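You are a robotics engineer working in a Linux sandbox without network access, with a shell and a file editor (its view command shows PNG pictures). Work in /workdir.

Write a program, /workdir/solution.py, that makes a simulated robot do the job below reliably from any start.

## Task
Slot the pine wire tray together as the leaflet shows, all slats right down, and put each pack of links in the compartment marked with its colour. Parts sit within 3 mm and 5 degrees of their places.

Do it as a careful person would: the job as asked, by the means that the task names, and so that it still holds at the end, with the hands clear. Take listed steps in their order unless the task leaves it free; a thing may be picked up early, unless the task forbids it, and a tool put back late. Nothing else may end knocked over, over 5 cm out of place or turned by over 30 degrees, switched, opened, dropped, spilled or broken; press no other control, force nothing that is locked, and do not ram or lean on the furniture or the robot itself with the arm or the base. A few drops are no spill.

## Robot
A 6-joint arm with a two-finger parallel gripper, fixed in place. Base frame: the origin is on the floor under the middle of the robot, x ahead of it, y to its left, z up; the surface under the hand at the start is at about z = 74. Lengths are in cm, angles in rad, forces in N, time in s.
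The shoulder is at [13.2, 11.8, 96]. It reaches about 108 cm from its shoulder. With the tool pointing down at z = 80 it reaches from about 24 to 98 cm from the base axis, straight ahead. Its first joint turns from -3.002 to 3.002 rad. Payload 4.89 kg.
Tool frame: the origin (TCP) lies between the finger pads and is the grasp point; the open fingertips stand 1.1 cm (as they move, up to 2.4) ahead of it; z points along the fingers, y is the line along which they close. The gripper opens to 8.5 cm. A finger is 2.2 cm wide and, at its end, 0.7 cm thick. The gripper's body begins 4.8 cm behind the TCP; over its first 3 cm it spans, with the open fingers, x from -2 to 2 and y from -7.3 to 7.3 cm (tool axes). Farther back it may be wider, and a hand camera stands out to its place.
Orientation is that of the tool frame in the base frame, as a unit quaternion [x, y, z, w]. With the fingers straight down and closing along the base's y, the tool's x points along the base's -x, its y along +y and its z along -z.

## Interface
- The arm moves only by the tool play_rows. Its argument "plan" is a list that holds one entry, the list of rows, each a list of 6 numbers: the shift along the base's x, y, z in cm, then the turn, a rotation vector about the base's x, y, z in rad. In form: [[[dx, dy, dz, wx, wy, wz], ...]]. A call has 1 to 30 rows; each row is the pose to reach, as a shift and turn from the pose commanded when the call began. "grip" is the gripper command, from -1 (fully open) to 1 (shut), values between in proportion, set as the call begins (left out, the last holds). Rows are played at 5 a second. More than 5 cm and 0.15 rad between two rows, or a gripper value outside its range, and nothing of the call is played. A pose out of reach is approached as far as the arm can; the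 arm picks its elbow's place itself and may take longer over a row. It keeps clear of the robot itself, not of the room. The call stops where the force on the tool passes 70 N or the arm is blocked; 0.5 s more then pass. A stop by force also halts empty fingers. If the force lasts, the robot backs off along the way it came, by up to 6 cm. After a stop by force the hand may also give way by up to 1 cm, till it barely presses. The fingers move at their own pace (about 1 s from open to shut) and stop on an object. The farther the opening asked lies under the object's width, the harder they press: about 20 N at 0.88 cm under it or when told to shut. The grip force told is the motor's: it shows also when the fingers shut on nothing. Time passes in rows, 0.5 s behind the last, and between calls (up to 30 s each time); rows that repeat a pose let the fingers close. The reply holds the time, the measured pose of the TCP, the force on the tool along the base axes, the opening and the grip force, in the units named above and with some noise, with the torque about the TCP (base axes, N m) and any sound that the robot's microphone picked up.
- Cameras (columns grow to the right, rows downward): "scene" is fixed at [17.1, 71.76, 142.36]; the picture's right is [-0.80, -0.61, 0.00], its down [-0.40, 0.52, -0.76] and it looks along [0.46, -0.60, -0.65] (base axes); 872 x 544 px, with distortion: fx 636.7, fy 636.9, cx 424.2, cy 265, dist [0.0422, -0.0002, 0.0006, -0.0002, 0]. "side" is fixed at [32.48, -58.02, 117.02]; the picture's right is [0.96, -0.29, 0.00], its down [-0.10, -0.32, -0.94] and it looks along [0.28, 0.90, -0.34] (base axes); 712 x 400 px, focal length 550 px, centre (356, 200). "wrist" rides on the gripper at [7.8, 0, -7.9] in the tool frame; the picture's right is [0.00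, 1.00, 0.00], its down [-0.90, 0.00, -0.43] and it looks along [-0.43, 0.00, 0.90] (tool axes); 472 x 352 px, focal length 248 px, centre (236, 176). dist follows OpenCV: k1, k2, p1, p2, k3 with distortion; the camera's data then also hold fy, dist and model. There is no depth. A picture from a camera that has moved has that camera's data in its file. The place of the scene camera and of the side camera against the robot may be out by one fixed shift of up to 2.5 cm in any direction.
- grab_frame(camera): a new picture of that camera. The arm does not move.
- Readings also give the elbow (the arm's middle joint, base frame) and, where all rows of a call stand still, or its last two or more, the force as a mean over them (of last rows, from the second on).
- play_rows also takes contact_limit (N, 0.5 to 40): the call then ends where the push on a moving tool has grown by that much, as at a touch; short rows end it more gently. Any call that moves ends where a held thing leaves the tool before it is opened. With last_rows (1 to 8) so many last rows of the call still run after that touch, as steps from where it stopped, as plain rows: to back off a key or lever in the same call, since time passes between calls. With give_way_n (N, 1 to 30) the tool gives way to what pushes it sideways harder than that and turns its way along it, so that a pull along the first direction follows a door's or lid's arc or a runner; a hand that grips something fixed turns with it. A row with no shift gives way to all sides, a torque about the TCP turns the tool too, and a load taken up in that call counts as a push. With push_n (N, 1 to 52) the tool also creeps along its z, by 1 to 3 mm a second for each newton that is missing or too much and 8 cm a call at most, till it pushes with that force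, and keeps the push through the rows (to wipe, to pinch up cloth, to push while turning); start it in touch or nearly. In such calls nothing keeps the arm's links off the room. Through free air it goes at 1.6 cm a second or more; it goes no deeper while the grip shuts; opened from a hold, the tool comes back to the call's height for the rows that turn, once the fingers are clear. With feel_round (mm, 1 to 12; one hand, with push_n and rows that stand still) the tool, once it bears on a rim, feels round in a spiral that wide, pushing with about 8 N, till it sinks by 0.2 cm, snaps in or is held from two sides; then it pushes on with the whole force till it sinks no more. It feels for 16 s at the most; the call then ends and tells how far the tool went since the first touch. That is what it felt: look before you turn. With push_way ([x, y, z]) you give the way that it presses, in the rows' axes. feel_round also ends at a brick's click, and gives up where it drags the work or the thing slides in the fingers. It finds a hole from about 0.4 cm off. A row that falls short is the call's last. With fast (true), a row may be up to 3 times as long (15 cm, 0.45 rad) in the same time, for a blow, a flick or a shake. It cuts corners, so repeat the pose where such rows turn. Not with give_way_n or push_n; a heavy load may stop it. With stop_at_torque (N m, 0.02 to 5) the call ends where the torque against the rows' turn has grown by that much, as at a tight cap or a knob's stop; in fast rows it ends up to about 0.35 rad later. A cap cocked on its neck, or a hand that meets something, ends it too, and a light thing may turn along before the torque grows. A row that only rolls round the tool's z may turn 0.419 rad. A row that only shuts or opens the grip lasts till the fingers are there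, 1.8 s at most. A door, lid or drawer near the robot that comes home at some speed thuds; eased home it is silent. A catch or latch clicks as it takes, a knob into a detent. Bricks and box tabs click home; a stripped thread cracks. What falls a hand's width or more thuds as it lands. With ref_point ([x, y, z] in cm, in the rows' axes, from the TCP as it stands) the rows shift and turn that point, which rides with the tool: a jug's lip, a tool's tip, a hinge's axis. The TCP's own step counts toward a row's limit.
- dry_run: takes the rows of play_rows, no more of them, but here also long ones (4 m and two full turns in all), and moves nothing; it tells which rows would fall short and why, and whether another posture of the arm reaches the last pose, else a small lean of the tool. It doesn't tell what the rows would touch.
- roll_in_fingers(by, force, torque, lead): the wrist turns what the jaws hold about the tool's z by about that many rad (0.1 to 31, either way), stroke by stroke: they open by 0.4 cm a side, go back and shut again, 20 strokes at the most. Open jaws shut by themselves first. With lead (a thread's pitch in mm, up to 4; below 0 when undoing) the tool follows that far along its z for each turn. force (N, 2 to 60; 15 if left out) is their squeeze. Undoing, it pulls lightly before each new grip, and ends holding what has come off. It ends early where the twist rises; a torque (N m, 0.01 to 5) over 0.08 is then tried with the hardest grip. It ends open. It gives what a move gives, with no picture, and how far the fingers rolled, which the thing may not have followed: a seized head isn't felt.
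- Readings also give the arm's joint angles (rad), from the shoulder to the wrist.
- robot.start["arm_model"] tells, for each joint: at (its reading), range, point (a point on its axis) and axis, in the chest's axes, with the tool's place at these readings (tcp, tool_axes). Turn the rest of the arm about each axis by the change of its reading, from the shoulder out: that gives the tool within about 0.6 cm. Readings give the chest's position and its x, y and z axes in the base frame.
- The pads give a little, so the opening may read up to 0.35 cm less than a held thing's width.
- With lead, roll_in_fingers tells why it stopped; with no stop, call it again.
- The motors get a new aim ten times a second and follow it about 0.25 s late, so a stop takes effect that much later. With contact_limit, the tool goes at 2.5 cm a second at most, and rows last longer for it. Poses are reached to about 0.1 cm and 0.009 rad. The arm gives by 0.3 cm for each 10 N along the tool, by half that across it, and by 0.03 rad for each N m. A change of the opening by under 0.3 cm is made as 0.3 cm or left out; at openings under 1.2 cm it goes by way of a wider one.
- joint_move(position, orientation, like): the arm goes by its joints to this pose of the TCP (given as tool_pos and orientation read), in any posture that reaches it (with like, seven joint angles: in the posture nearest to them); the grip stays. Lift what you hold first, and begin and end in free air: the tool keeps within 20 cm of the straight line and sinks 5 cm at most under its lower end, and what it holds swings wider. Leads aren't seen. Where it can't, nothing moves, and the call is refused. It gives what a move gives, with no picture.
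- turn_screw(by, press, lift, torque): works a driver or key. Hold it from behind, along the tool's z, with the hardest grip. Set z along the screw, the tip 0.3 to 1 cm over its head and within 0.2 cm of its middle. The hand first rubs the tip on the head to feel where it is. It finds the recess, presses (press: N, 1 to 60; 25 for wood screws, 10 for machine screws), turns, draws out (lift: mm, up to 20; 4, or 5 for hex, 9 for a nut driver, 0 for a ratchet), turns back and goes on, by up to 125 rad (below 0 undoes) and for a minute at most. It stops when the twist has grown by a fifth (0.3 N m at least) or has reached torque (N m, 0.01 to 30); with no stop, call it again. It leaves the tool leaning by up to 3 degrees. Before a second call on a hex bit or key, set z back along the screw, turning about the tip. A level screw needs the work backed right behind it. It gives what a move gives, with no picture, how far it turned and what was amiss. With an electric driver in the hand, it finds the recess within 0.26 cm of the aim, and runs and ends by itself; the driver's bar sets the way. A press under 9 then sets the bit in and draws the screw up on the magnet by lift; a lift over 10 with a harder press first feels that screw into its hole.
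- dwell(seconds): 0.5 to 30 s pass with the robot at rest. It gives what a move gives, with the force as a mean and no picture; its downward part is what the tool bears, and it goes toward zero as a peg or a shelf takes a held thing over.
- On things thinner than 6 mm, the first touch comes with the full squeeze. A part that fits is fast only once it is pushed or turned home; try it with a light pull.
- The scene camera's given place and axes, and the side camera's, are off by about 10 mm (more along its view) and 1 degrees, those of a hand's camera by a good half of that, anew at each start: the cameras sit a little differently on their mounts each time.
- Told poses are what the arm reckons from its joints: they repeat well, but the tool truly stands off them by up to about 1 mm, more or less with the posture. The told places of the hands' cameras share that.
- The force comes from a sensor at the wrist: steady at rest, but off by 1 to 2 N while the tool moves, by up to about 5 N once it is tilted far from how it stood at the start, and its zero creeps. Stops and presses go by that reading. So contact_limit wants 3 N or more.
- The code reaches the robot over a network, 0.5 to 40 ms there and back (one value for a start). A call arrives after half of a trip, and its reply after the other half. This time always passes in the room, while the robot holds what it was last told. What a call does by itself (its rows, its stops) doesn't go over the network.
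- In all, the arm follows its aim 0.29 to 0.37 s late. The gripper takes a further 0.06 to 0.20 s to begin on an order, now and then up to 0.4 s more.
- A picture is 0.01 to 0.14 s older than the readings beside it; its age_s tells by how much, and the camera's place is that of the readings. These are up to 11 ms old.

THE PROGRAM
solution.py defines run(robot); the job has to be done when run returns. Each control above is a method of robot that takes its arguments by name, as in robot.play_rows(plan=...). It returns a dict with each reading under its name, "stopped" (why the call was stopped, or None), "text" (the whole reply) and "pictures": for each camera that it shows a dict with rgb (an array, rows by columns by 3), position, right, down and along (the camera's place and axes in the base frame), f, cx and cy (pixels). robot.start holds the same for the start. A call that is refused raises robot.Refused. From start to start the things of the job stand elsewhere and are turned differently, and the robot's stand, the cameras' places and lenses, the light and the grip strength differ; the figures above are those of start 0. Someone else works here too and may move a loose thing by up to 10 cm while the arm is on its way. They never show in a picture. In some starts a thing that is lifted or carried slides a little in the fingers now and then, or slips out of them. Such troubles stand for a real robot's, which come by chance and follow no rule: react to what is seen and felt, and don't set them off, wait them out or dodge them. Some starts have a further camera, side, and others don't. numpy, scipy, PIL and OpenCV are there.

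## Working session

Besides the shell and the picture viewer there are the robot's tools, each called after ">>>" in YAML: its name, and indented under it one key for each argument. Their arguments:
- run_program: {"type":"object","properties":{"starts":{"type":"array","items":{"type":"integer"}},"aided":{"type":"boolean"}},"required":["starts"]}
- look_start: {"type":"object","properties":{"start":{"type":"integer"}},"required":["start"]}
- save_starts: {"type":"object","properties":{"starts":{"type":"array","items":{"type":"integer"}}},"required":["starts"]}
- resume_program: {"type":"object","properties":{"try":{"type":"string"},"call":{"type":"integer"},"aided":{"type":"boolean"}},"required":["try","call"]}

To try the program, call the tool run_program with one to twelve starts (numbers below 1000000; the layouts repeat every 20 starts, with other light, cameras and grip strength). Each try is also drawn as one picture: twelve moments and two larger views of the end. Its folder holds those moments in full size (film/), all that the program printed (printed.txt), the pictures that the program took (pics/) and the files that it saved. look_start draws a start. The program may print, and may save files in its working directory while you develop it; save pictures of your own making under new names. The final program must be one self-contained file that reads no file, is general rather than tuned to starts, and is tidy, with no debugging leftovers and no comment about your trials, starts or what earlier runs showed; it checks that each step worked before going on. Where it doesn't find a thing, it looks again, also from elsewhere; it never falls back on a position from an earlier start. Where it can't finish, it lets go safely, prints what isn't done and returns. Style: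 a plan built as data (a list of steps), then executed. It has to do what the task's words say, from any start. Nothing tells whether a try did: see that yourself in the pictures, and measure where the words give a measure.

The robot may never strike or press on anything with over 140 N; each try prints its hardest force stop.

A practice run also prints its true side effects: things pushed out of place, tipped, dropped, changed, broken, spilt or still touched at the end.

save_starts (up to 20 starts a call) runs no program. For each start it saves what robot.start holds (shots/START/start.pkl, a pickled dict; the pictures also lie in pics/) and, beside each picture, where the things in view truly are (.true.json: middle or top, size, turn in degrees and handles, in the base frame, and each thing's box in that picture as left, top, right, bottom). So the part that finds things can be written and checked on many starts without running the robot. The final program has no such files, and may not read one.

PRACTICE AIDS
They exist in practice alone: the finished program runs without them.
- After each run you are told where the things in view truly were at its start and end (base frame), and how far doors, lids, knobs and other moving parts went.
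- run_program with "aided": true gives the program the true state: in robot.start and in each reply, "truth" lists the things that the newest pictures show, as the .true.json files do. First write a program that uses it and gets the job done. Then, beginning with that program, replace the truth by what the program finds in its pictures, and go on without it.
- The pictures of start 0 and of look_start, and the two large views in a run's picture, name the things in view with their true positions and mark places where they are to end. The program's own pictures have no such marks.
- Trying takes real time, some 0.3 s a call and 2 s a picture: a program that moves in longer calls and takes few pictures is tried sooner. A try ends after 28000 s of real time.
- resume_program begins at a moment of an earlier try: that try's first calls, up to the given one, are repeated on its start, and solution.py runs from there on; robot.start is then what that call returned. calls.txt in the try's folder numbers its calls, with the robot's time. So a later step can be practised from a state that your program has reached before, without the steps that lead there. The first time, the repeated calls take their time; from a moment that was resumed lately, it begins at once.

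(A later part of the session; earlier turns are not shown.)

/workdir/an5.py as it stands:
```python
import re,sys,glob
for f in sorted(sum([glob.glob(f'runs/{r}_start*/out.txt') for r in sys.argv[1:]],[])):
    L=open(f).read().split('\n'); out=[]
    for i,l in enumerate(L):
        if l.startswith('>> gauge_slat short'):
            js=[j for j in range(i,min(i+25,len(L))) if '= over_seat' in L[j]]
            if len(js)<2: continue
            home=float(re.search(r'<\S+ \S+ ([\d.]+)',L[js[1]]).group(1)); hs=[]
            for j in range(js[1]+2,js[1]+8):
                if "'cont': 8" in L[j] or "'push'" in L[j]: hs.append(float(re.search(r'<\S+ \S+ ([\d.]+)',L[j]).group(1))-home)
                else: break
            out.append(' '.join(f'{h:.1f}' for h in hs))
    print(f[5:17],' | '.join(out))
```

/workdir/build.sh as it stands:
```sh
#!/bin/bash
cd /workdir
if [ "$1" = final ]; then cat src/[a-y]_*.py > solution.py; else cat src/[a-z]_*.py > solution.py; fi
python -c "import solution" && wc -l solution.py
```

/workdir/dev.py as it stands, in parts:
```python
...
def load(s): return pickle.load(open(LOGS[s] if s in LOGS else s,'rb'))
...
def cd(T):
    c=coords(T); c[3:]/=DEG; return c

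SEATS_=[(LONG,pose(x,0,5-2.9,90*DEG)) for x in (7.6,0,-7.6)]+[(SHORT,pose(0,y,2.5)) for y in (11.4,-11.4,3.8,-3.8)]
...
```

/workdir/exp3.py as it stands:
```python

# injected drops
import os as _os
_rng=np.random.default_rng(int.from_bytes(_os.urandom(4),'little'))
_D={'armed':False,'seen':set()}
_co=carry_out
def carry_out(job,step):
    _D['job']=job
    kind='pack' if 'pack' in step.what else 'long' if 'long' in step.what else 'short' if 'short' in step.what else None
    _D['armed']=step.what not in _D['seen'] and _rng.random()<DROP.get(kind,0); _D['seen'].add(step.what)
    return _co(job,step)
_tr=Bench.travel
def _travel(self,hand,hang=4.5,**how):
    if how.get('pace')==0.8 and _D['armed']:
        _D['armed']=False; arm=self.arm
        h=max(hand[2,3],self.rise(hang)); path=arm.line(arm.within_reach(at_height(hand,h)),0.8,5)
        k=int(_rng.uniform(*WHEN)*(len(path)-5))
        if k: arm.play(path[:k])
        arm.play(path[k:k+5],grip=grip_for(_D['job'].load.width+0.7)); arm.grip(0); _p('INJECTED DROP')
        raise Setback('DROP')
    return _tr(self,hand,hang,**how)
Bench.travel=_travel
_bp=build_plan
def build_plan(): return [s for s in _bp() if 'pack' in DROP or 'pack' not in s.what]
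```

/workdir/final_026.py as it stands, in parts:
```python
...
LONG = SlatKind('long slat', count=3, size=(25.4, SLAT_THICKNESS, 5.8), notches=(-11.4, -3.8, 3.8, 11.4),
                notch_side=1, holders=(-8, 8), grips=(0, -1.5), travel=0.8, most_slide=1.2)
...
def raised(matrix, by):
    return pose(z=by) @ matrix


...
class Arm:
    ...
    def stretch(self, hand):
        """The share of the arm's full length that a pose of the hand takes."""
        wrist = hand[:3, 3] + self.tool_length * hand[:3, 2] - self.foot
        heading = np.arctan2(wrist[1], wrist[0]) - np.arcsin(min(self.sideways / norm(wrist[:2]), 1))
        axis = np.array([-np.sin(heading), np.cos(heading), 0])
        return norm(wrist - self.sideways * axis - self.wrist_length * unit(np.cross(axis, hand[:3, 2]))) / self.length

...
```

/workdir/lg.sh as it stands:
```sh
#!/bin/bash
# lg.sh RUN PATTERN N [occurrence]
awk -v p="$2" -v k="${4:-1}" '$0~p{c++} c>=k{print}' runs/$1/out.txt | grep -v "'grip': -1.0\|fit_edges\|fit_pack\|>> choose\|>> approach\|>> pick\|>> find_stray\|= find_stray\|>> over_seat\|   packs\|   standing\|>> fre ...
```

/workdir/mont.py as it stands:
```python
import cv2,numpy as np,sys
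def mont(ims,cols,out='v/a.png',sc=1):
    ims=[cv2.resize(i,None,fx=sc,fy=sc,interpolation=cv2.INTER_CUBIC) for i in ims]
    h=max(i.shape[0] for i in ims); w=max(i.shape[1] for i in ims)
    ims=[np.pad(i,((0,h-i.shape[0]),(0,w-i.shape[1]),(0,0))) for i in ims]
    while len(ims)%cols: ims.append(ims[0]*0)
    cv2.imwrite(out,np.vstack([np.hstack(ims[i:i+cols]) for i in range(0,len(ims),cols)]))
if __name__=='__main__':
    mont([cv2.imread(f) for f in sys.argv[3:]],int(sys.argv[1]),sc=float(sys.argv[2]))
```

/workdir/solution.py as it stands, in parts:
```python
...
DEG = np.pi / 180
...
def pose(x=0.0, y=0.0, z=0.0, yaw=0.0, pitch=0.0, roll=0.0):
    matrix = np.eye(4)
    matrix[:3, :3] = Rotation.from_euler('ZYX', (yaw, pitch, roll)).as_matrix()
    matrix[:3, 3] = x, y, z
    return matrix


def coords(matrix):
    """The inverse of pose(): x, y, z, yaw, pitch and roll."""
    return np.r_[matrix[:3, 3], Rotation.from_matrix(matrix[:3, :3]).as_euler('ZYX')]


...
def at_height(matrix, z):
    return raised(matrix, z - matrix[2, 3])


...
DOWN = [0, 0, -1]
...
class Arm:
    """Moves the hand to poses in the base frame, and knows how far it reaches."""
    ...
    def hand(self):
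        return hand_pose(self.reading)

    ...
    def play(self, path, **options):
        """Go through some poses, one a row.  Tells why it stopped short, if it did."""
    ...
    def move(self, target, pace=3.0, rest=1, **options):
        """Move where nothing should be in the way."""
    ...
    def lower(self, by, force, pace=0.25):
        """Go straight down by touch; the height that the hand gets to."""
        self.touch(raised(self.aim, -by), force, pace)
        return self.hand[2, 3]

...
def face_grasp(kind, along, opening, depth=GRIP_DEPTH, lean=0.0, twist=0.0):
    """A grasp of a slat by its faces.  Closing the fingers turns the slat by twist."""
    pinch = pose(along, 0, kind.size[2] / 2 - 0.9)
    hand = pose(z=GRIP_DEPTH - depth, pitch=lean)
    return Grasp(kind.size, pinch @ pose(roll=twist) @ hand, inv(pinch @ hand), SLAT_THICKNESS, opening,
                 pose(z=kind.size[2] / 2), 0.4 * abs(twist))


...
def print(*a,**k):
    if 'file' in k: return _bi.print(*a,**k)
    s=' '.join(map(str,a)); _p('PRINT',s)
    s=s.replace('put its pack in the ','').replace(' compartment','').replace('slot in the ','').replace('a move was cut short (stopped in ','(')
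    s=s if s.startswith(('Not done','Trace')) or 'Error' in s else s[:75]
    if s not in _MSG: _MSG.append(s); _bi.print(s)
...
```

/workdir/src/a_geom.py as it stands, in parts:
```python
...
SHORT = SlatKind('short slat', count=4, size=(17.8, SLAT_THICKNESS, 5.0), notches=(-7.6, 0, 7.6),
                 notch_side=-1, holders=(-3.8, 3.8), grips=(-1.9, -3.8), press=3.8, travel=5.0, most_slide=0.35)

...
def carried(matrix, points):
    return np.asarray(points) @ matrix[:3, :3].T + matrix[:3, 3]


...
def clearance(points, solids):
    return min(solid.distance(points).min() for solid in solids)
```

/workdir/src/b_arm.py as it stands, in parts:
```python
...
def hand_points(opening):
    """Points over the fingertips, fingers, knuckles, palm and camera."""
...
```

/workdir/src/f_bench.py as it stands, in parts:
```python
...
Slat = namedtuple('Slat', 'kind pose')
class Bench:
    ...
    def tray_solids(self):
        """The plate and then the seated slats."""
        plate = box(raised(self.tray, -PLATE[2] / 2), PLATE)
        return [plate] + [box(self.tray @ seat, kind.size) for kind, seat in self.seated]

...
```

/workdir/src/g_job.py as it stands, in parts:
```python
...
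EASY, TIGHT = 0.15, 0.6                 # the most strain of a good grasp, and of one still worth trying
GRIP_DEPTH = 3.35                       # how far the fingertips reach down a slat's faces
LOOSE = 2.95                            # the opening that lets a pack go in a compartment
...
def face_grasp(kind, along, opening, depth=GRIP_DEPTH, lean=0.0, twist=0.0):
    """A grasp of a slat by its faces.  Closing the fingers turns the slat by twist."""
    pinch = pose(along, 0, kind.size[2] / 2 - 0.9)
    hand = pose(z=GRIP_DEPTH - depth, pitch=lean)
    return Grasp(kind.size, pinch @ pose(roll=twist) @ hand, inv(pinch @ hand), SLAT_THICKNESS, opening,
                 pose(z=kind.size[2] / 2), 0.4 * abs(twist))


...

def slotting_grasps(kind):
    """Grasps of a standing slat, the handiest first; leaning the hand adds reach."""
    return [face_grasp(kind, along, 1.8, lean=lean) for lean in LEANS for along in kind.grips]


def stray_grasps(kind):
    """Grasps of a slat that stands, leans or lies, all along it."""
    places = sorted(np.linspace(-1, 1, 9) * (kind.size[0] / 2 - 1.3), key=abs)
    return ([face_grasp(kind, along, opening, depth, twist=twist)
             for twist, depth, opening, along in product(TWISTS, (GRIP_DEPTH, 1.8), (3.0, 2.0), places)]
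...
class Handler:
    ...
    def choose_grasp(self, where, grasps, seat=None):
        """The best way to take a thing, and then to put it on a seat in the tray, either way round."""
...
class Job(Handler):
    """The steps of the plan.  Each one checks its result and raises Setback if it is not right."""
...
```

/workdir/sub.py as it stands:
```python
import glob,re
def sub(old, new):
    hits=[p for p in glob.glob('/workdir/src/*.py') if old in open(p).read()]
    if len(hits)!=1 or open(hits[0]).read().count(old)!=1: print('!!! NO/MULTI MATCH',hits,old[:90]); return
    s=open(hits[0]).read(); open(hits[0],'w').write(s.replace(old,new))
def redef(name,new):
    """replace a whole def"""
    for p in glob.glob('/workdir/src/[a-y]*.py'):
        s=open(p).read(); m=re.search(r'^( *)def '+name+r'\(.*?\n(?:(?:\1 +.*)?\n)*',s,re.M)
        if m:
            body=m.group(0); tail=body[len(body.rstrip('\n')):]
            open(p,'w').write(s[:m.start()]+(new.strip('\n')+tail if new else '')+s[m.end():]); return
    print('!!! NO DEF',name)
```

```bash
cd /workdir && sed -i 's/js\[1\]+8/js[1]+18/; s/else: break/elif "OFFSET" not in L[j] and hs: break/' an5.py && python an5.py 031; for s in 10 520 8; do grep -h "OFFSET" runs/031_start$s/out.txt | tr '\n' ' '; echo; grep -h "= feel_height" runs/031_start$s/out.txt | awk '{printf "%s ",$3}'; echo; done; ./lg.sh 031_start10 OFFSET 16 2
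```

```text
031_start10/ 0.0 | 3.2 3.1 3.1 3.2 3.1 3.1 3.1 3.1 3.1 3.2 3.2 2.7 0.0 | 2.5 2.1 2.1 1.6 -0.0 | 2.2 1.3 -0.0
031_start520 -0.0 | 2.1 0.6 -0.1 | 0.0 | -0.0
031_start8/o 0.0 | 2.2 1.6 -0.0 | -0.0 | 0.0
OFFSET [-0.14  0.1 ] OFFSET [0.09 0.14] OFFSET [0.08 0.18] OFFSET [ 0.1 -0.1] 
76.22 81.19 81.19 81.21 81.18 81.20 81.21 81.21 81.20 81.21 81.21 81.19 
OFFSET [-0.15  0.15] OFFSET [0.17 0.1 ] OFFSET [0.14 0.12] OFFSET [-0.17 -0.19] 
76.33 81.29 81.31 81.36 81.31 81.30 81.31 81.31 81.32 81.33 81.33 81.33 
OFFSET [-0.1   0.08] OFFSET [0.17 0.11] OFFSET [-0.18 -0.2 ] OFFSET [ 0.13 -0.16] 
76.38 81.39 81.37 81.36 81.40 81.37 81.40 81.40 81.39 81.40 81.40 81.39 
OFFSET [0.09 0.14]
#160 t=315.1 <71.28 9.70 85.69|-0.1 -9.9 -0.1> F[-0.7, 0.5, -0.3] w0.6 {} 
#161 t=317.9 <71.32 9.70 83.47|-0.1 -9.9 -0.1> F[-0.2, 0.4, 0.9] w0.6 {'cont': 8} STOP 1: 
#162 t=322.2 <71.27 9.72 83.44|-0.1 -10.1 -0.1> F[-0.3, 0.0, 4.8] w0.6 {'push': 4} 
#163 t=323.5 <71.31 9.72 83.44|-0.1 -10.4 -0.1> F[-0.6, 0.1, 1.9] w0.6 {'cont': 8} STOP : 
#164 t=327.8 <71.26 9.72 83.45|-0.1 -10.0 -0.1> F[0.3, 0.5, 3.1] w0.6 {'push': 4} 
#165 t=329.0 <71.30 9.72 83.44|-0.1 -10.3 0.0> F[-0.3, 0.1, 1.4] w0.6 {'cont': 8} STOP : 
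#166 t=333.3 <71.29 9.69 83.44|-0.2 -10.0 -0.2> F[-0.6, -1.3, 4.5] w0.6 {'push': 4} 
#167 t=334.6 <71.32 9.69 83.44|-0.2 -10.4 -0.1> F[0.0, -0.1, 1.6] w0.6 {'cont': 8} STOP : 
#168 t=338.9 <71.23 9.71 83.43|-0.2 -10.2 0.1> F[-0.7, 0.6, 5.1] w0.6 {'push': 4} 
#169 t=340.1 <71.30 9.71 83.44|-0.3 -10.0 0.3> F[-1.5, 0.9, 1.7] w0.6 {'cont': 8} STOP : 
#170 t=344.4 <71.25 9.65 83.45|-0.1 -9.9 -0.2> F[-0.7, -3.3, 4.3] w0.6 {'push': 4} 
#171 t=345.7 <71.29 9.65 83.45|-0.1 -10.3 -0.2> F[-0.5, 0.0, 1.4] w0.6 {'cont': 8} STOP : 
#172 t=350.0 <71.24 9.72 82.96|-0.3 -9.9 0.0> F[0.0, -1.8, 0.3] w0.6 {'push': 4} 
#173 t=353.0 <71.25 9.68 80.29|-0.1 -10.0 0.2> F[-0.4, 0.4, 1.2] w0.6 {'cont': 8} STOP 2: 
>> release 1.60
```

```bash
cd /workdir && ./build.sh final && cat >> solution.py <<'EOF'

def run(robot):
    o=robot.dwell(seconds=0.5)
    arm=Arm.__new__(Arm); arm.robot=robot; arm.reading=o; arm.aim=arm.hand
    h0=at_height(arm.aim,84.0)
    def show(t): print(t,(coords(arm.hand)/[1,1,1,DEG,DEG,DEG]).round(2)[:4],arm.reading['contact_force'],arm.reading['moment'])
    for dx,dy in ((0,0),(0,-.1),(0,-.2),(0,-.3),(0,-.4),(0,-.5),(0,-.1),(0,0),(0,.1),(0,.2)):
        arm.move(at_height(arm.aim,84.0),pace=.3); t=pose(dx,dy)@h0; arm.move(t,rest=2)
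        arm.lower(1.2,6,pace=.2); 
        arm.play(3*[arm.aim],push_n=5,push_way=DOWN) if arm.hand[2,3]>83.1 else None
        show((dx,dy))
EOF
```

```text
1639 solution.py
```

>>> resume_program:
  try: "031_start10"
  call: 161

```text
start 10: the program ran to its end; ended at 377 s after 41 calls; force stops 0; side effects: tray long2 is still touched; tray cross2 is still touched; picture: runs/032_start10/film.png
truly, at the start (base frame, cm): long notched slat middle [69.5, 41.0, 77.9], turned 0.0 degrees; long notched slat middle [69.5, 45.5, 77.9], turned 0.0 degrees; long notched slat middle [69.5, 50.0, 77.9], turned 0.0 degrees; short notched slat middle [69.5, 3.0, 77.5], turned -90.0 degrees; short notched slat middle [69.5, -1.0, 77.5], turned -90.0 degrees; short notched slat middle [69.5, -5.0, 77.5], turned -90.0 degrees; short notched slat middle [69.5, -9.0, 77.5], turned -90.0 degrees; red link pack middle [57.5, 18.5, 76.1], turned 0.0 degrees; blue link pack middle [50.2, 36.0, 75.1], turned -86.0 degrees; black link pack middle [57.5, 23.5, 76.1], turned 0.0 degrees; green link pack middle [56.0, 7.0, 76.1], turned -19.0 degrees; white link pack middle [53.8, 28.8, 76.1], turned -27.0 degrees; yellow link pack middle [57.5, 13.5, 76.1], turned 0.0 degrees
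truly, at the end (base frame, cm): long notched slat middle [80.6, 21.2, 78.5], turned 90.0 degrees; long notched slat middle [73.0, 21.2, 78.5], turned 90.0 degrees; long notched slat middle [65.4, 21.2, 78.5], turned -90.0 degrees; short notched slat middle [73.0, 32.6, 78.9], turned -90.0 degrees; short notched slat middle [73.2, 9.9, 82.1], turned -90.0 degrees; short notched slat middle [69.5, -5.0, 77.5], turned -90.0 degrees; short notched slat middle [69.5, -9.0, 77.5], turned -90.0 degrees; red link pack middle [57.5, 18.5, 76.1], turned 0.0 degrees; blue link pack middle [50.2, 36.0, 75.1], turned -86.0 degrees; black link pack middle [57.5, 23.5, 76.1], turned 0.0 degrees; green link pack middle [56.0, 7.0, 76.1], turned -19.0 degrees; white link pack middle [53.8, 28.8, 76.1], turned -27.0 degrees; yellow link pack middle [57.5, 13.5, 76.1], turned 0.0 degrees; grooved pine floor middle [73.0, 21.2, 75.7], turned -90.0 degrees; tray kit board middle [69.5, 21.0, 75.3], turned -90.0 degrees; wire tray leaflet middle [105.0, 10.8, 87.3], turned -100.0 degrees
(0, 0) [71.32  9.71 83.45 -0.11] [-0.1, 1.0, 4.6] [-0.13, -0.01, -0.02]
(0, -0.1) [71.3   9.64 83.47 -0.11] [-0.1, 0.8, 4.9] [-0.04, 0.01, -0.01]
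(0, -0.2) [71.29  9.53 83.47 -0.11] [-0.6, 1.2, 4.6] [-0.04, -0.07, -0.03]
(0, -0.3) [71.33  9.47 83.46 -0.1 ] [-0.8, 0.9, 4.3] [-0.09, -0.09, -0.02]
(0, -0.4) [7.126e+01 9.380e+00 8.348e+01 1.000e-02] [-0.3, 2.3, 4.3] [0.01, -0.07, 0.02]
(0, -0.5) [7.129e+01 9.260e+00 8.346e+01 1.000e-02] [-0.4, 1.6, 4.6] [-0.08, -0.03, -0.02]
(0, -0.1) [71.25  9.56 83.43 -0.1 ] [-0.3, -1.9, 4.1] [-0.12, -0.09, -0.03]
(0, 0) [ 7.126e+01  9.630e+00  8.344e+01 -7.000e-02] [-0.1, -3.6, 4.0] [-0.16, 0.04, -0.03]
(0, 0.1) [71.26  9.78 83.46 -0.09] [-0.2, 0.5, 4.6] [-0.12, 0.0, -0.03]
(0, 0.2) [ 7.129e+01  9.890e+00  8.347e+01 -8.000e-02] [-1.1, -3.6, 4.3] [-0.09, -0.09, -0.01]
```

```bash
cd /workdir && cat > e4.py <<'EOF'
from sub import *
redef('slotting_grasps','''
def slotting_grasps(kind):
    """Grasps of a standing slat, the handiest first.

    Leaning the hand adds reach; it must bring the fingertips no nearer to the middle notch or to a holder.
    """
    return [face_grasp(kind, along - 2.5 * abs(lean), 1.8, GRIP_DEPTH - 0.7 * abs(lean), lean)
            for lean in LEANS for along in kind.grips]
''')
sub("grips=(-1.9, -3.8)","grips=(-1.85, -3.3)")
sub("GRIP_DEPTH = 3.35 ","GRIP_DEPTH = 3.3  ")
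EOF
python e4.py; cat > t22.py <<'EOF'
from dev import *
class R: start=pickle.load(open('shots/8/start.pkl','rb'))
j=Job(R); b=j.bench
for B in ((64.5,21),(84.5,26),(84.5,21),(79.5,11)):
    b.board=pose(*B,75); b.tray=b.board@pose(3.5,0,1.4); b.seated=[Slat(*s) for s in SEATS_[:3]]
    b.holders=[pose(a,y,.8) for a in (-3.8,3.8) for y in (-18,-22,-26,-30)]
    for k,y in enumerate((-18,-22,-26,-30)):
        b.standing=[Slat(SHORT,b.board@pose(0,u,2.5)) for u in (-18,-22,-26,-30) if u<y]
        c=j.choose_grasp(b.board@pose(0,y,2.5),slotting_grasps(SHORT),SEATS_[3+k][1])
        home=b.tray@c.seat@inv(c.grasp.held)
        print(B,round(c.strain,2),cd(c.grasp.hand),round(clearance(carried(home,hand_points(1.6)),b.tray_solids()),2)); b.seated.append(Slat(*SEATS_[3+k]))
EOF
python t22.py
```

```text
(64.5, 21) 0.05 [-2.5   0.    1.78  0.   15.    0.  ] 0.49
(64.5, 21) 0.05 [-2.5   0.    1.78  0.   15.    0.  ] 0.49
(64.5, 21) 0.05 [-2.5   0.    1.78  0.   15.    0.  ] 0.49
(64.5, 21) 0.05 [-2.5   0.    1.78  0.   15.    0.  ] 0.49
(84.5, 26) 0.12 [-2.07  0.    1.66  0.    5.    0.  ] 0.58
(84.5, 26) 0.05 [-2.5   0.    1.78  0.   15.    0.  ] 0.49
(84.5, 26) 0.05 [-2.29  0.    1.72  0.   10.    0.  ] 0.57
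(84.5, 26) 0.05 [-2.5   0.    1.78  0.   15.    0.  ] 0.49
(84.5, 21) 0.07 [-2.07  0.    1.66  0.    5.    0.  ] 0.58
(84.5, 21) 0.05 [-2.5   0.    1.78  0.   15.    0.  ] 0.49
(84.5, 21) 0.05 [-2.5   0.    1.78  0.   15.    0.  ] 0.49
(84.5, 21) 0.05 [-2.5   0.    1.78  0.   15.    0.  ] 0.49
(79.5, 11) 0.05 [-2.5   0.    1.78  0.   15.    0.  ] 0.49
(79.5, 11) 0.05 [-2.5   0.    1.78  0.   15.    0.  ] 0.49
(79.5, 11) 0.05 [-2.5   0.    1.78  0.   15.    0.  ] 0.49
(79.5, 11) 0.05 [-2.5   0.    1.78  0.   15.    0.  ] 0.49
```

```bash
cd /workdir && cat > e5.py <<'EOF'
from sub import *
sub("pose(z=kind.size[2] / 2), 0.4 * abs(twist))","pose(z=kind.size[2] / 2), 0.4 * abs(twist) + 0.9 * abs(lean))")
EOF
python e5.py; python t22.py | sort | uniq -c; ./build.sh; (echo "DROP={'long':0.45,'short':0.35};WHEN=(0.03,1.0)"; cat exp3.py) >> solution.py
```

```text
      4 (64.5, 21) 0.15 [-2.07  0.    1.66  0.    5.    0.  ] 0.58
      4 (79.5, 11) 0.15 [-2.07  0.    1.66  0.    5.    0.  ] 0.58
      4 (84.5, 21) 0.15 [-2.07  0.    1.66  0.    5.    0.  ] 0.58
      3 (84.5, 26) 0.15 [-2.07  0.    1.66  0.    5.    0.  ] 0.58
      1 (84.5, 26) 0.19 [-1.85  0.    1.6   0.    0.    0.  ] 0.45
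1706 solution.py
```

```bash
cd /workdir && cat > t23.py <<'EOF'
from dev import *
import final_026 as old
class R: start=pickle.load(open('shots/8/start.pkl','rb'))
for J,sg in ((Job,slotting_grasps),(old.Job,old.slotting_grasps)):
  j=J(R); b=j.bench
  for B in ((84.5,26),(84.5,21),(86,28),(84.5,33)):
    b.board=pose(*B,75); b.tray=b.board@pose(3.5,0,1.4); b.seated=[]
    b.holders=[pose(a,y,.8) for a in (-8,8) for y in (20,24.5,29)]; o=[]
    for k,y in enumerate((20,24.5,29)):
        b.standing=[Slat(LONG,b.board@pose(0,u,2.9)) for u in (20,24.5,29) if u>y]
        c=j.choose_grasp(b.board@pose(0,y,2.9),sg(LONG),SEATS_[k][1])
        home=b.tray@c.seat@inv(c.grasp.held)
        o+=[f'{c.strain:.2f} {cd(c.grasp.hand)[[0,4]]} {j.arm.stretch(raised(c.hand,5)):.3f} {j.arm.stretch(raised(home,5)):.3f}']; b.seated.append(Slat(*SEATS_[k]))
    print(B,o)
EOF
python t23.py
```

```text
(84.5, 26) ['0.49 [ -2.37 -20.  ] 0.880 0.990', '0.09 [-1.72 -5.  ] 0.981 0.919', '0.26 [ -1.94 -10.  ] 0.989 0.822']
(84.5, 21) ['0.33 [ -2.15 -15.  ] 0.870 0.986', '0.00 [-1.5  0. ] 0.973 0.912', '0.09 [-1.72 -5.  ] 0.977 0.815']
(86, 28) ['0.94 [ -2.37 -20.  ] 0.909 1.012', '0.19 [ -1.94 -10.  ] 0.986 0.936', '0.36 [ -2.37 -20.  ] 0.976 0.830']
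(84.5, 33) ['0.83 [ -2.37 -20.  ] 0.931 1.007', '0.29 [ -2.15 -15.  ] 0.986 0.926', '0.69 [ -2.37 -20.  ] 1.002 0.828']
(84.5, 26) ['0.30 [ -1.5 -20. ] 0.889 0.991', '0.01 [-1.5 -5. ] 0.983 0.920', '0.03 [ -1.5 -15. ] 0.973 0.816']
(84.5, 21) ['0.11 [ -1.5 -15. ] 0.877 0.987', '0.00 [-1.5  0. ] 0.973 0.912', '0.01 [-1.5 -5. ] 0.979 0.815']
(86, 28) ['0.75 [ -1.5 -20. ] 0.918 1.014', '0.03 [  0. -15.] 0.984 0.934', '0.04 [ -1.5 -20. ] 0.984 0.832']
(84.5, 33) ['0.66 [ -1.5 -20. ] 0.939 1.009', '0.14 [ -1.5 -20. ] 0.973 0.919', '0.53 [ -1.5 -20. ] 1.009 0.830']
```

```bash
cd /workdir; ls; wc -l src/*; cat build.sh; cat exp3.py; cat t22.py; cat t23.py
```

```text
M.pkl
R21.pkl
S.pkl
aided2.py
an1.py
an2.py
an3.py
an4.py
an5.py
base.py
build.sh
cal0.npy
cal0.py
chk.py
dev.py
e1.py
e2.py
e3.py
e4.py
e5.py
e_pack_old.py
ed1.py
ed2.py
ed3.py
ed4.py
ed5.py
ed6.py
exp1.py
exp2.py
exp3.py
exp4.py
exp_head.py
final_026.py
lg.sh
lg2.sh
ll.py
lp.py
mk2.py
mk_setup.py
mkres.py
mont.py
o1.txt
o2.txt
off.py
out.txt
pics
rect.py
runs
shots
show.py
solution.py
src
src_old
src_v2
src_v3
src_v4
start0
sub.py
t1.py
t10.py
t11.py
t12.py
t13.py
t14.py
t15.py
t16.py
t17.py
t18.py
t19.py
t2.py
t20.py
t21.py
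t22.py
t23.py
t3.py
t4.py
t5.py
t6.py
t7.py
t8.py
t9.py
v
  139 src/a_geom.py
  156 src/b_arm.py
  182 src/c_view.py
  186 src/d_find.py
  110 src/e_pack.py
  260 src/f_bench.py
  610 src/g_job.py
   63 src/z_devtail.py
 1706 total
#!/bin/bash
cd /workdir
if [ "$1" = final ]; then cat src/[a-y]_*.py > solution.py; else cat src/[a-z]_*.py > solution.py; fi
python -c "import solution" && wc -l solution.py

# injected drops
import os as _os
_rng=np.random.default_rng(int.from_bytes(_os.urandom(4),'little'))
_D={'armed':False,'seen':set()}
_co=carry_out
def carry_out(job,step):
    _D['job']=job
    kind='pack' if 'pack' in step.what else 'long' if 'long' in step.what else 'short' if 'short' in step.what else None
    _D['armed']=step.what not in _D['seen'] and _rng.random()<DROP.get(kind,0); _D['seen'].add(step.what)
    return _co(job,step)
_tr=Bench.travel
def _travel(self,hand,hang=4.5,**how):
    if how.get('pace')==0.8 and _D['armed']:
        _D['armed']=False; arm=self.arm
        h=max(hand[2,3],self.rise(hang)); path=arm.line(arm.within_reach(at_height(hand,h)),0.8,5)
        k=int(_rng.uniform(*WHEN)*(len(path)-5))
        if k: arm.play(path[:k])
        arm.play(path[k:k+5],grip=grip_for(_D['job'].load.width+0.7)); arm.grip(0); _p('INJECTED DROP')
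        raise Setback('DROP')
    return _tr(self,hand,hang,**how)
Bench.travel=_travel
_bp=build_plan
def build_plan(): return [s for s in _bp() if 'pack' in DROP or 'pack' not in s.what]
from dev import *
class R: start=pickle.load(open('shots/8/start.pkl','rb'))
j=Job(R); b=j.bench
for B in ((64.5,21),(84.5,26),(84.5,21),(79.5,11)):
    b.board=pose(*B,75); b.tray=b.board@pose(3.5,0,1.4); b.seated=[Slat(*s) for s in SEATS_[:3]]
    b.holders=[pose(a,y,.8) for a in (-3.8,3.8) for y in (-18,-22,-26,-30)]
    for k,y in enumerate((-18,-22,-26,-30)):
        b.standing=[Slat(SHORT,b.board@pose(0,u,2.5)) for u in (-18,-22,-26,-30) if u<y]
        c=j.choose_grasp(b.board@pose(0,y,2.5),slotting_grasps(SHORT),SEATS_[3+k][1])
        home=b.tray@c.seat@inv(c.grasp.held)
        print(B,round(c.strain,2),cd(c.grasp.hand),round(clearance(carried(home,hand_points(1.6)),b.tray_solids()),2)); b.seated.append(Slat(*SEATS_[3+k]))
from dev import *
import final_026 as old
class R: start=pickle.load(open('shots/8/start.pkl','rb'))
for J,sg in ((Job,slotting_grasps),(old.Job,old.slotting_grasps)):
  j=J(R); b=j.bench
  for B in ((84.5,26),(84.5,21),(86,28),(84.5,33)):
    b.board=pose(*B,75); b.tray=b.board@pose(3.5,0,1.4); b.seated=[]
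    b.holders=[pose(a,y,.8) for a in (-8,8) for y in (20,24.5,29)]; o=[]
    for k,y in enumerate((20,24.5,29)):
        b.standing=[Slat(LONG,b.board@pose(0,u,2.9)) for u in (20,24.5,29) if u>y]
        c=j.choose_grasp(b.board@pose(0,y,2.9),sg(LONG),SEATS_[k][1])
        home=b.tray@c.seat@inv(c.grasp.held)
        o+=[f'{c.strain:.2f} {cd(c.grasp.hand)[[0,4]]} {j.arm.stretch(raised(c.hand,5)):.3f} {j.arm.stretch(raised(home,5)):.3f}']; b.seated.append(Slat(*SEATS_[k]))
    print(B,o)
```

```bash
cd /workdir; cat src/a_geom.py src/b_arm.py
```

```text
"""Slot the pine wire tray together and stock it with the six packs of links.

Lengths are in cm, angles in rad and forces in N.  A pose is a 4 x 4 matrix in the base frame.
A slat or pack has its origin in its middle, x along its length and z up.  The tray has its
origin in the middle of the floor plate's top and y along the grooves.  The hand has its origin
at the TCP, y along the closing line and z from the fingertips towards the wrist.
"""
from collections import namedtuple
from contextlib import suppress
from functools import cache, cached_property
from itertools import islice, product

import cv2
import numpy as np
from numpy.linalg import inv, norm
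from scipy.ndimage import gaussian_filter, gaussian_filter1d, map_coordinates
from scipy.optimize import least_squares
from scipy.spatial.transform import Rotation
from scipy.stats.qmc import Halton

DEG = np.pi / 180

# ---------------------------------------------------------------------------------- the kit

TABLE_HEIGHT = 74.0                     # as told; a first guess for the measured height
BOARD = (33.0, 70.0, 1.0)
PLATE = (18.4, 26.6, 1.4)
DOTS = list(product((-3.8, 3.8), (-7.6, 0.0, 7.6)))
DOT_RADIUS = 2.4
WALL_HEIGHT = 5.0                       # top of a seated slat over the plate
SLAT_THICKNESS = 0.6
NOTCH_MOUTH = 1.04
HOLDER = (1.8, 2.3, 1.6)
PACK = PACK_LENGTH, PACK_WIDTH, PACK_HEIGHT = 5.8, 2.6, 2.25    # a hexagonal bundle on a flat
UPENDED_PACK = (PACK_WIDTH, PACK_WIDTH, PACK_LENGTH)
LINK_ROWS = 0.33                        # spacing of the rows of links in a pack

# notches, holders, grips and press are places along a slat; notch_side is 1 for notches in its top
# edge and -1 for its bottom edge; travel is how far it slots in.  One that has slid in the fingers
# by more than most_slide is taken anew: held off its middle, a slat tips as it slides.
SlatKind = namedtuple('SlatKind', 'name count size notches notch_side holders grips press travel most_slide')
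LONG = SlatKind('long slat', count=3, size=(25.4, SLAT_THICKNESS, 5.8), notches=(-11.4, -3.8, 3.8, 11.4),
                notch_side=1, holders=(-8, 8), grips=(0, -1.5), press=0, travel=0.8, most_slide=1.2)
SHORT = SlatKind('short slat', count=4, size=(17.8, SLAT_THICKNESS, 5.0), notches=(-7.6, 0, 7.6),
                 notch_side=-1, holders=(-3.8, 3.8), grips=(-1.85, -3.3), press=3.8, travel=5.0, most_slide=0.35)


# --------------------------------------------------------------------------------- geometry

def pose(x=0.0, y=0.0, z=0.0, yaw=0.0, pitch=0.0, roll=0.0):
    matrix = np.eye(4)
    matrix[:3, :3] = Rotation.from_euler('ZYX', (yaw, pitch, roll)).as_matrix()
    matrix[:3, 3] = x, y, z
    return matrix


def coords(matrix):
    """The inverse of pose(): x, y, z, yaw, pitch and roll."""
    return np.r_[matrix[:3, 3], Rotation.from_matrix(matrix[:3, :3]).as_euler('ZYX')]


def raised(matrix, by):
    return pose(z=by) @ matrix


def at_height(matrix, z):
    return raised(matrix, z - matrix[2, 3])


def carried(matrix, points):
    return np.asarray(points) @ matrix[:3, :3].T + matrix[:3, 3]


def unit(vectors):
    return vectors / (norm(vectors, axis=-1, keepdims=True) + 1e-12)


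def spread(low, high, gap):
    return np.linspace(low, high, int(np.ceil((high - low) / gap)) + 1)


HALF_TURN = pose(yaw=np.pi)


class Solid(namedtuple('Solid', 'pose normals halves')):
    """A convex body: all that lies between some pairs of parallel faces."""

    def distance(self, points):
        """How far the points lie outside (a lower bound); negative inside."""
        return (abs(carried(inv(self.pose), points) @ self.normals.T) - self.halves).max(-1)

    @property
    def top(self):
        """The height of a box's highest corner."""
        return self.pose[2, 3] + abs(self.pose[2, :3]) @ self.halves

    def lies_under(self, points):
        return self.distance(points * (1, 1, 0) + (0, 0, self.pose[2, 3])) < 0

    def grown(self, margin):
        return self._replace(halves=self.halves + margin)

    def hides(self, eye, points):
        """Whether the body stands between the eye and each point."""
        back = inv(self.pose)
        start = carried(back, eye) @ self.normals.T
        run = carried(back, points) @ self.normals.T - start + 1e-9
        ends = np.array([(-self.halves - start) / run, (self.halves - start) / run])
        enter, leave = ends.min(0).max(-1), ends.max(0).min(-1)
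        return (enter < leave) & (leave > 0) & ((1 - enter) * norm(points - eye, axis=-1) > 0.4)


def box(middle, size):
    return Solid(middle, np.eye(3), np.array(size) / 2)


def pack_solid(middle):
    normals = [(1, 0, 0)] + [(0, np.sin(a), np.cos(a)) for a in (-60 * DEG, 0, 60 * DEG)]
    return Solid(middle, np.array(normals), np.array([PACK_LENGTH] + 3 * [PACK_HEIGHT]) / 2)


def corners(size):
    return np.array(list(product((-0.5, 0.5), repeat=3))) * size


def box_points(low, high, gap):
    """Points all over the faces of a box."""
    points = np.array(list(product(*(spread(a, b, gap) for a, b in zip(low, high)))))
    return points[(np.isclose(points, low) | np.isclose(points, high)).any(1)]


def solid_points(size, gap):
    return box_points(-np.array(size) / 2, np.array(size) / 2, gap)


def clearance(points, solids):
    return min(solid.distance(points).min() for solid in solids)


# ------------------------------------------------------------------------- the hand and arm

FULLY_OPEN = 8.5
DOWN = [0, 0, -1]
MOST_YAW = 135 * DEG                    # keeps the last joint inside its range
MOST_TILT = 50 * DEG
LEAST_STRETCH, MOST_STRETCH = 0.2, 0.985    # of the arm's full length
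PLAY = np.repeat((0.08, 0.007), 3)      # how far the joints' play lets the hand stand off its aim
TOOL_IN_HAND = Rotation.from_quat([0, 1, 0, 0])


class Setback(Exception):
    """A part of a step did not work; the step may be tried again."""


def grip_for(opening):
    return 1 - 2 * float(opening) / FULLY_OPEN


def tip_depth(opening):
    """How far the fingertips stand ahead of the TCP; they swing forward as they close."""
    return np.sqrt(5.75 ** 2 - (opening / 2 - 0.57) ** 2) - 3.3


@cache
def hand_points(opening):
    """Points over the fingertips, fingers, knuckles, palm and camera."""
    pad, tip = opening / 2, -tip_depth(opening)
    half = np.concatenate([box_points((-1.1, pad, tip), (1.1, pad + 0.75, tip + 0.6), 0.4),
                           box_points((-1.1, pad, tip + 0.6), (1.1, pad + 1.4, tip + 4.05), 0.5),
                           box_points((-1.35, pad, tip + 4.05), (1.35, pad + 3.2, 4.8), 0.55),
                           box_points((-2, 0, 4.8), (2, 7.3, 7.8), 1),
                           box_points((-10.5, 0, 7), (-6, 2.2, 10), 1)])
    return np.concatenate([half, half * (1, -1, 1)])


def hand_blockers(hand, opening):
    """Boxes that cover the fingers and the palm in the pictures of the hand's camera."""
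    tip = -tip_depth(opening)
    fingers = [box(hand @ pose(0, side * (opening / 2 + 0.95), tip + 2), (2.8, 1.7, 4.6)) for side in (-1, 1)]
    return fingers + [box(hand @ pose(z=tip + 7), (4.2, 16, 6))]


def hand_pose(reading):
    hand = pose(*reading['tool_pos'])
    hand[:3, :3] = (Rotation.from_quat(reading['orientation']) * TOOL_IN_HAND.inv()).as_matrix()
    return hand


class Arm:
    """Moves the hand to poses in the base frame, and knows how far it reaches."""

    def __init__(self, robot):
        self.robot = robot
        self.reading = robot.start
        self.aim = self.hand
        model = robot.start['arm_model']
        joints, axis = np.array(model['point']), np.array(model['axis'][1])
        self.foot = joints[0] + robot.start['chest position']
        self.length = sum(norm(np.cross(joints[b] - joints[a], axis)) for a, b in ((1, 3), (3, 4)))
        self.sideways = (joints[5] - joints[0]) @ axis
        self.wrist_length = abs((joints[6] - joints[5]) @ model['axis'][5])
        self.tool_length = abs((model['tcp'] - joints[5]) @ model['axis'][6])

    @property
    def hand(self):
        return hand_pose(self.reading)

    @property
    def opening(self):
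        return self.reading['grip_width']

    def stretch(self, hand):
        """The share of the arm's full length that a pose of the hand takes."""
        wrist = hand[:3, 3] + self.tool_length * hand[:3, 2] - self.foot
        heading = np.arctan2(wrist[1], wrist[0]) - np.arcsin(min(self.sideways / norm(wrist[:2]), 1))
        axis = np.array([-np.sin(heading), np.cos(heading), 0])
        return norm(wrist - self.sideways * axis - self.wrist_length * unit(np.cross(axis, hand[:3, 2]))) / self.length

    def can_take(self, hand):
        """Whether a pose keeps the wrist in its range and away from the robot itself."""
        return abs(coords(hand)[3]) < MOST_YAW and hand[2, 2] > np.cos(MOST_TILT) and self.stretch(hand) > LEAST_STRETCH

    def within_reach(self, hand):
        """The pose, drawn in towards the robot as far as the arm needs."""
        while self.stretch(hand) > MOST_STRETCH:
            hand = pose(*(0.1 * unit(self.foot[:2] - hand[:2, 3]))) @ hand
        return hand

    def rows(self, path):
        shifts = [(step - self.aim)[:3, 3] for step in path]
        turns = Rotation.from_matrix([(step @ inv(self.aim))[:3, :3] for step in path]).as_rotvec()
        return [np.c_[shifts, turns].tolist()]

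    def play(self, path, **options):
        """Go through some poses, one a row.  Tells why it stopped short, if it did."""
        for first in range(0, len(path), 22):
            part = path[first:first + 22]
            try:
                self.reading = self.robot.play_rows(plan=self.rows(part), **options)
            except self.robot.Refused as refusal:
                raise Setback(f'a move was refused: {refusal}') from refusal
            if self.reading['stopped']:
                self.aim = self.hand
                return self.reading['stopped']
            self.aim = part[-1]
        return None

    def line(self, target, pace, rest):
        """The poses straight to a target at pace cm a row, and some rows of rest there."""
        start, way = coords(self.aim), coords(target) - coords(self.aim)
        count = int(max(norm(way[:3]) / pace, abs(way[3:]).sum() / min(0.045 * pace, 0.13))) + 1
        return [pose(*(start + way * k / count)) for k in range(1, count + 1)] + rest * [target]

    def move(self, target, pace=3.0, rest=1, **options):
        """Move where nothing should be in the way."""
        stopped = self.play(self.line(target, pace, rest), **options)
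        if stopped:
            raise Setback(f'a move was cut short ({stopped})')
        off = coords(self.hand) - coords(self.aim)
        if norm(off[:3]) > 3:
            self.aim = self.hand
            raise Setback('a move fell short')
        self.aim = pose(*(coords(self.hand) - np.clip(off, -PLAY, PLAY)))

    def settle(self, target):
        """Take up the joints' play till the hand stands right over a target."""
        for _ in range(2):
            off = (target - self.hand)[:2, 3]
            if norm(off) > 0.07:
                self.play(3 * [pose(*np.clip(0.8 * off, -0.2, 0.2)) @ self.aim])

    def touch(self, target, force, pace=0.25):
        """Go towards a target, at most till the hand pushes with a force; how far short it ends."""
        back = unit((self.aim - target)[:3, 3])
        stopped = self.play(self.line(target, pace, 2), contact_limit=force)
        short = (self.hand - target)[:3, 3] @ back
        if stopped:
            self.aim = pose(*(short * back)) @ target
        return short

    def lower(self, by, force, pace=0.25):
        """Go straight down by touch; the height that the hand gets to."""
        self.touch(raised(self.aim, -by), force, pace)
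        return self.hand[2, 3]

    def wiggle(self, way, force):
        """Go out along a way, as far out against it and back, while pushing down with a force."""
        shares = np.interp(range(1, 19), (0, 3, 4, 11, 12, 16), (0, 1, 1, -1, -1, 0))
        self.play([pose(*(share * way)) @ self.aim for share in shares], push_n=force, push_way=DOWN)
        self.aim = at_height(self.aim, self.hand[2, 3])

    def grip(self, opening):
        self.play(5 * [self.aim], grip=grip_for(opening))
```

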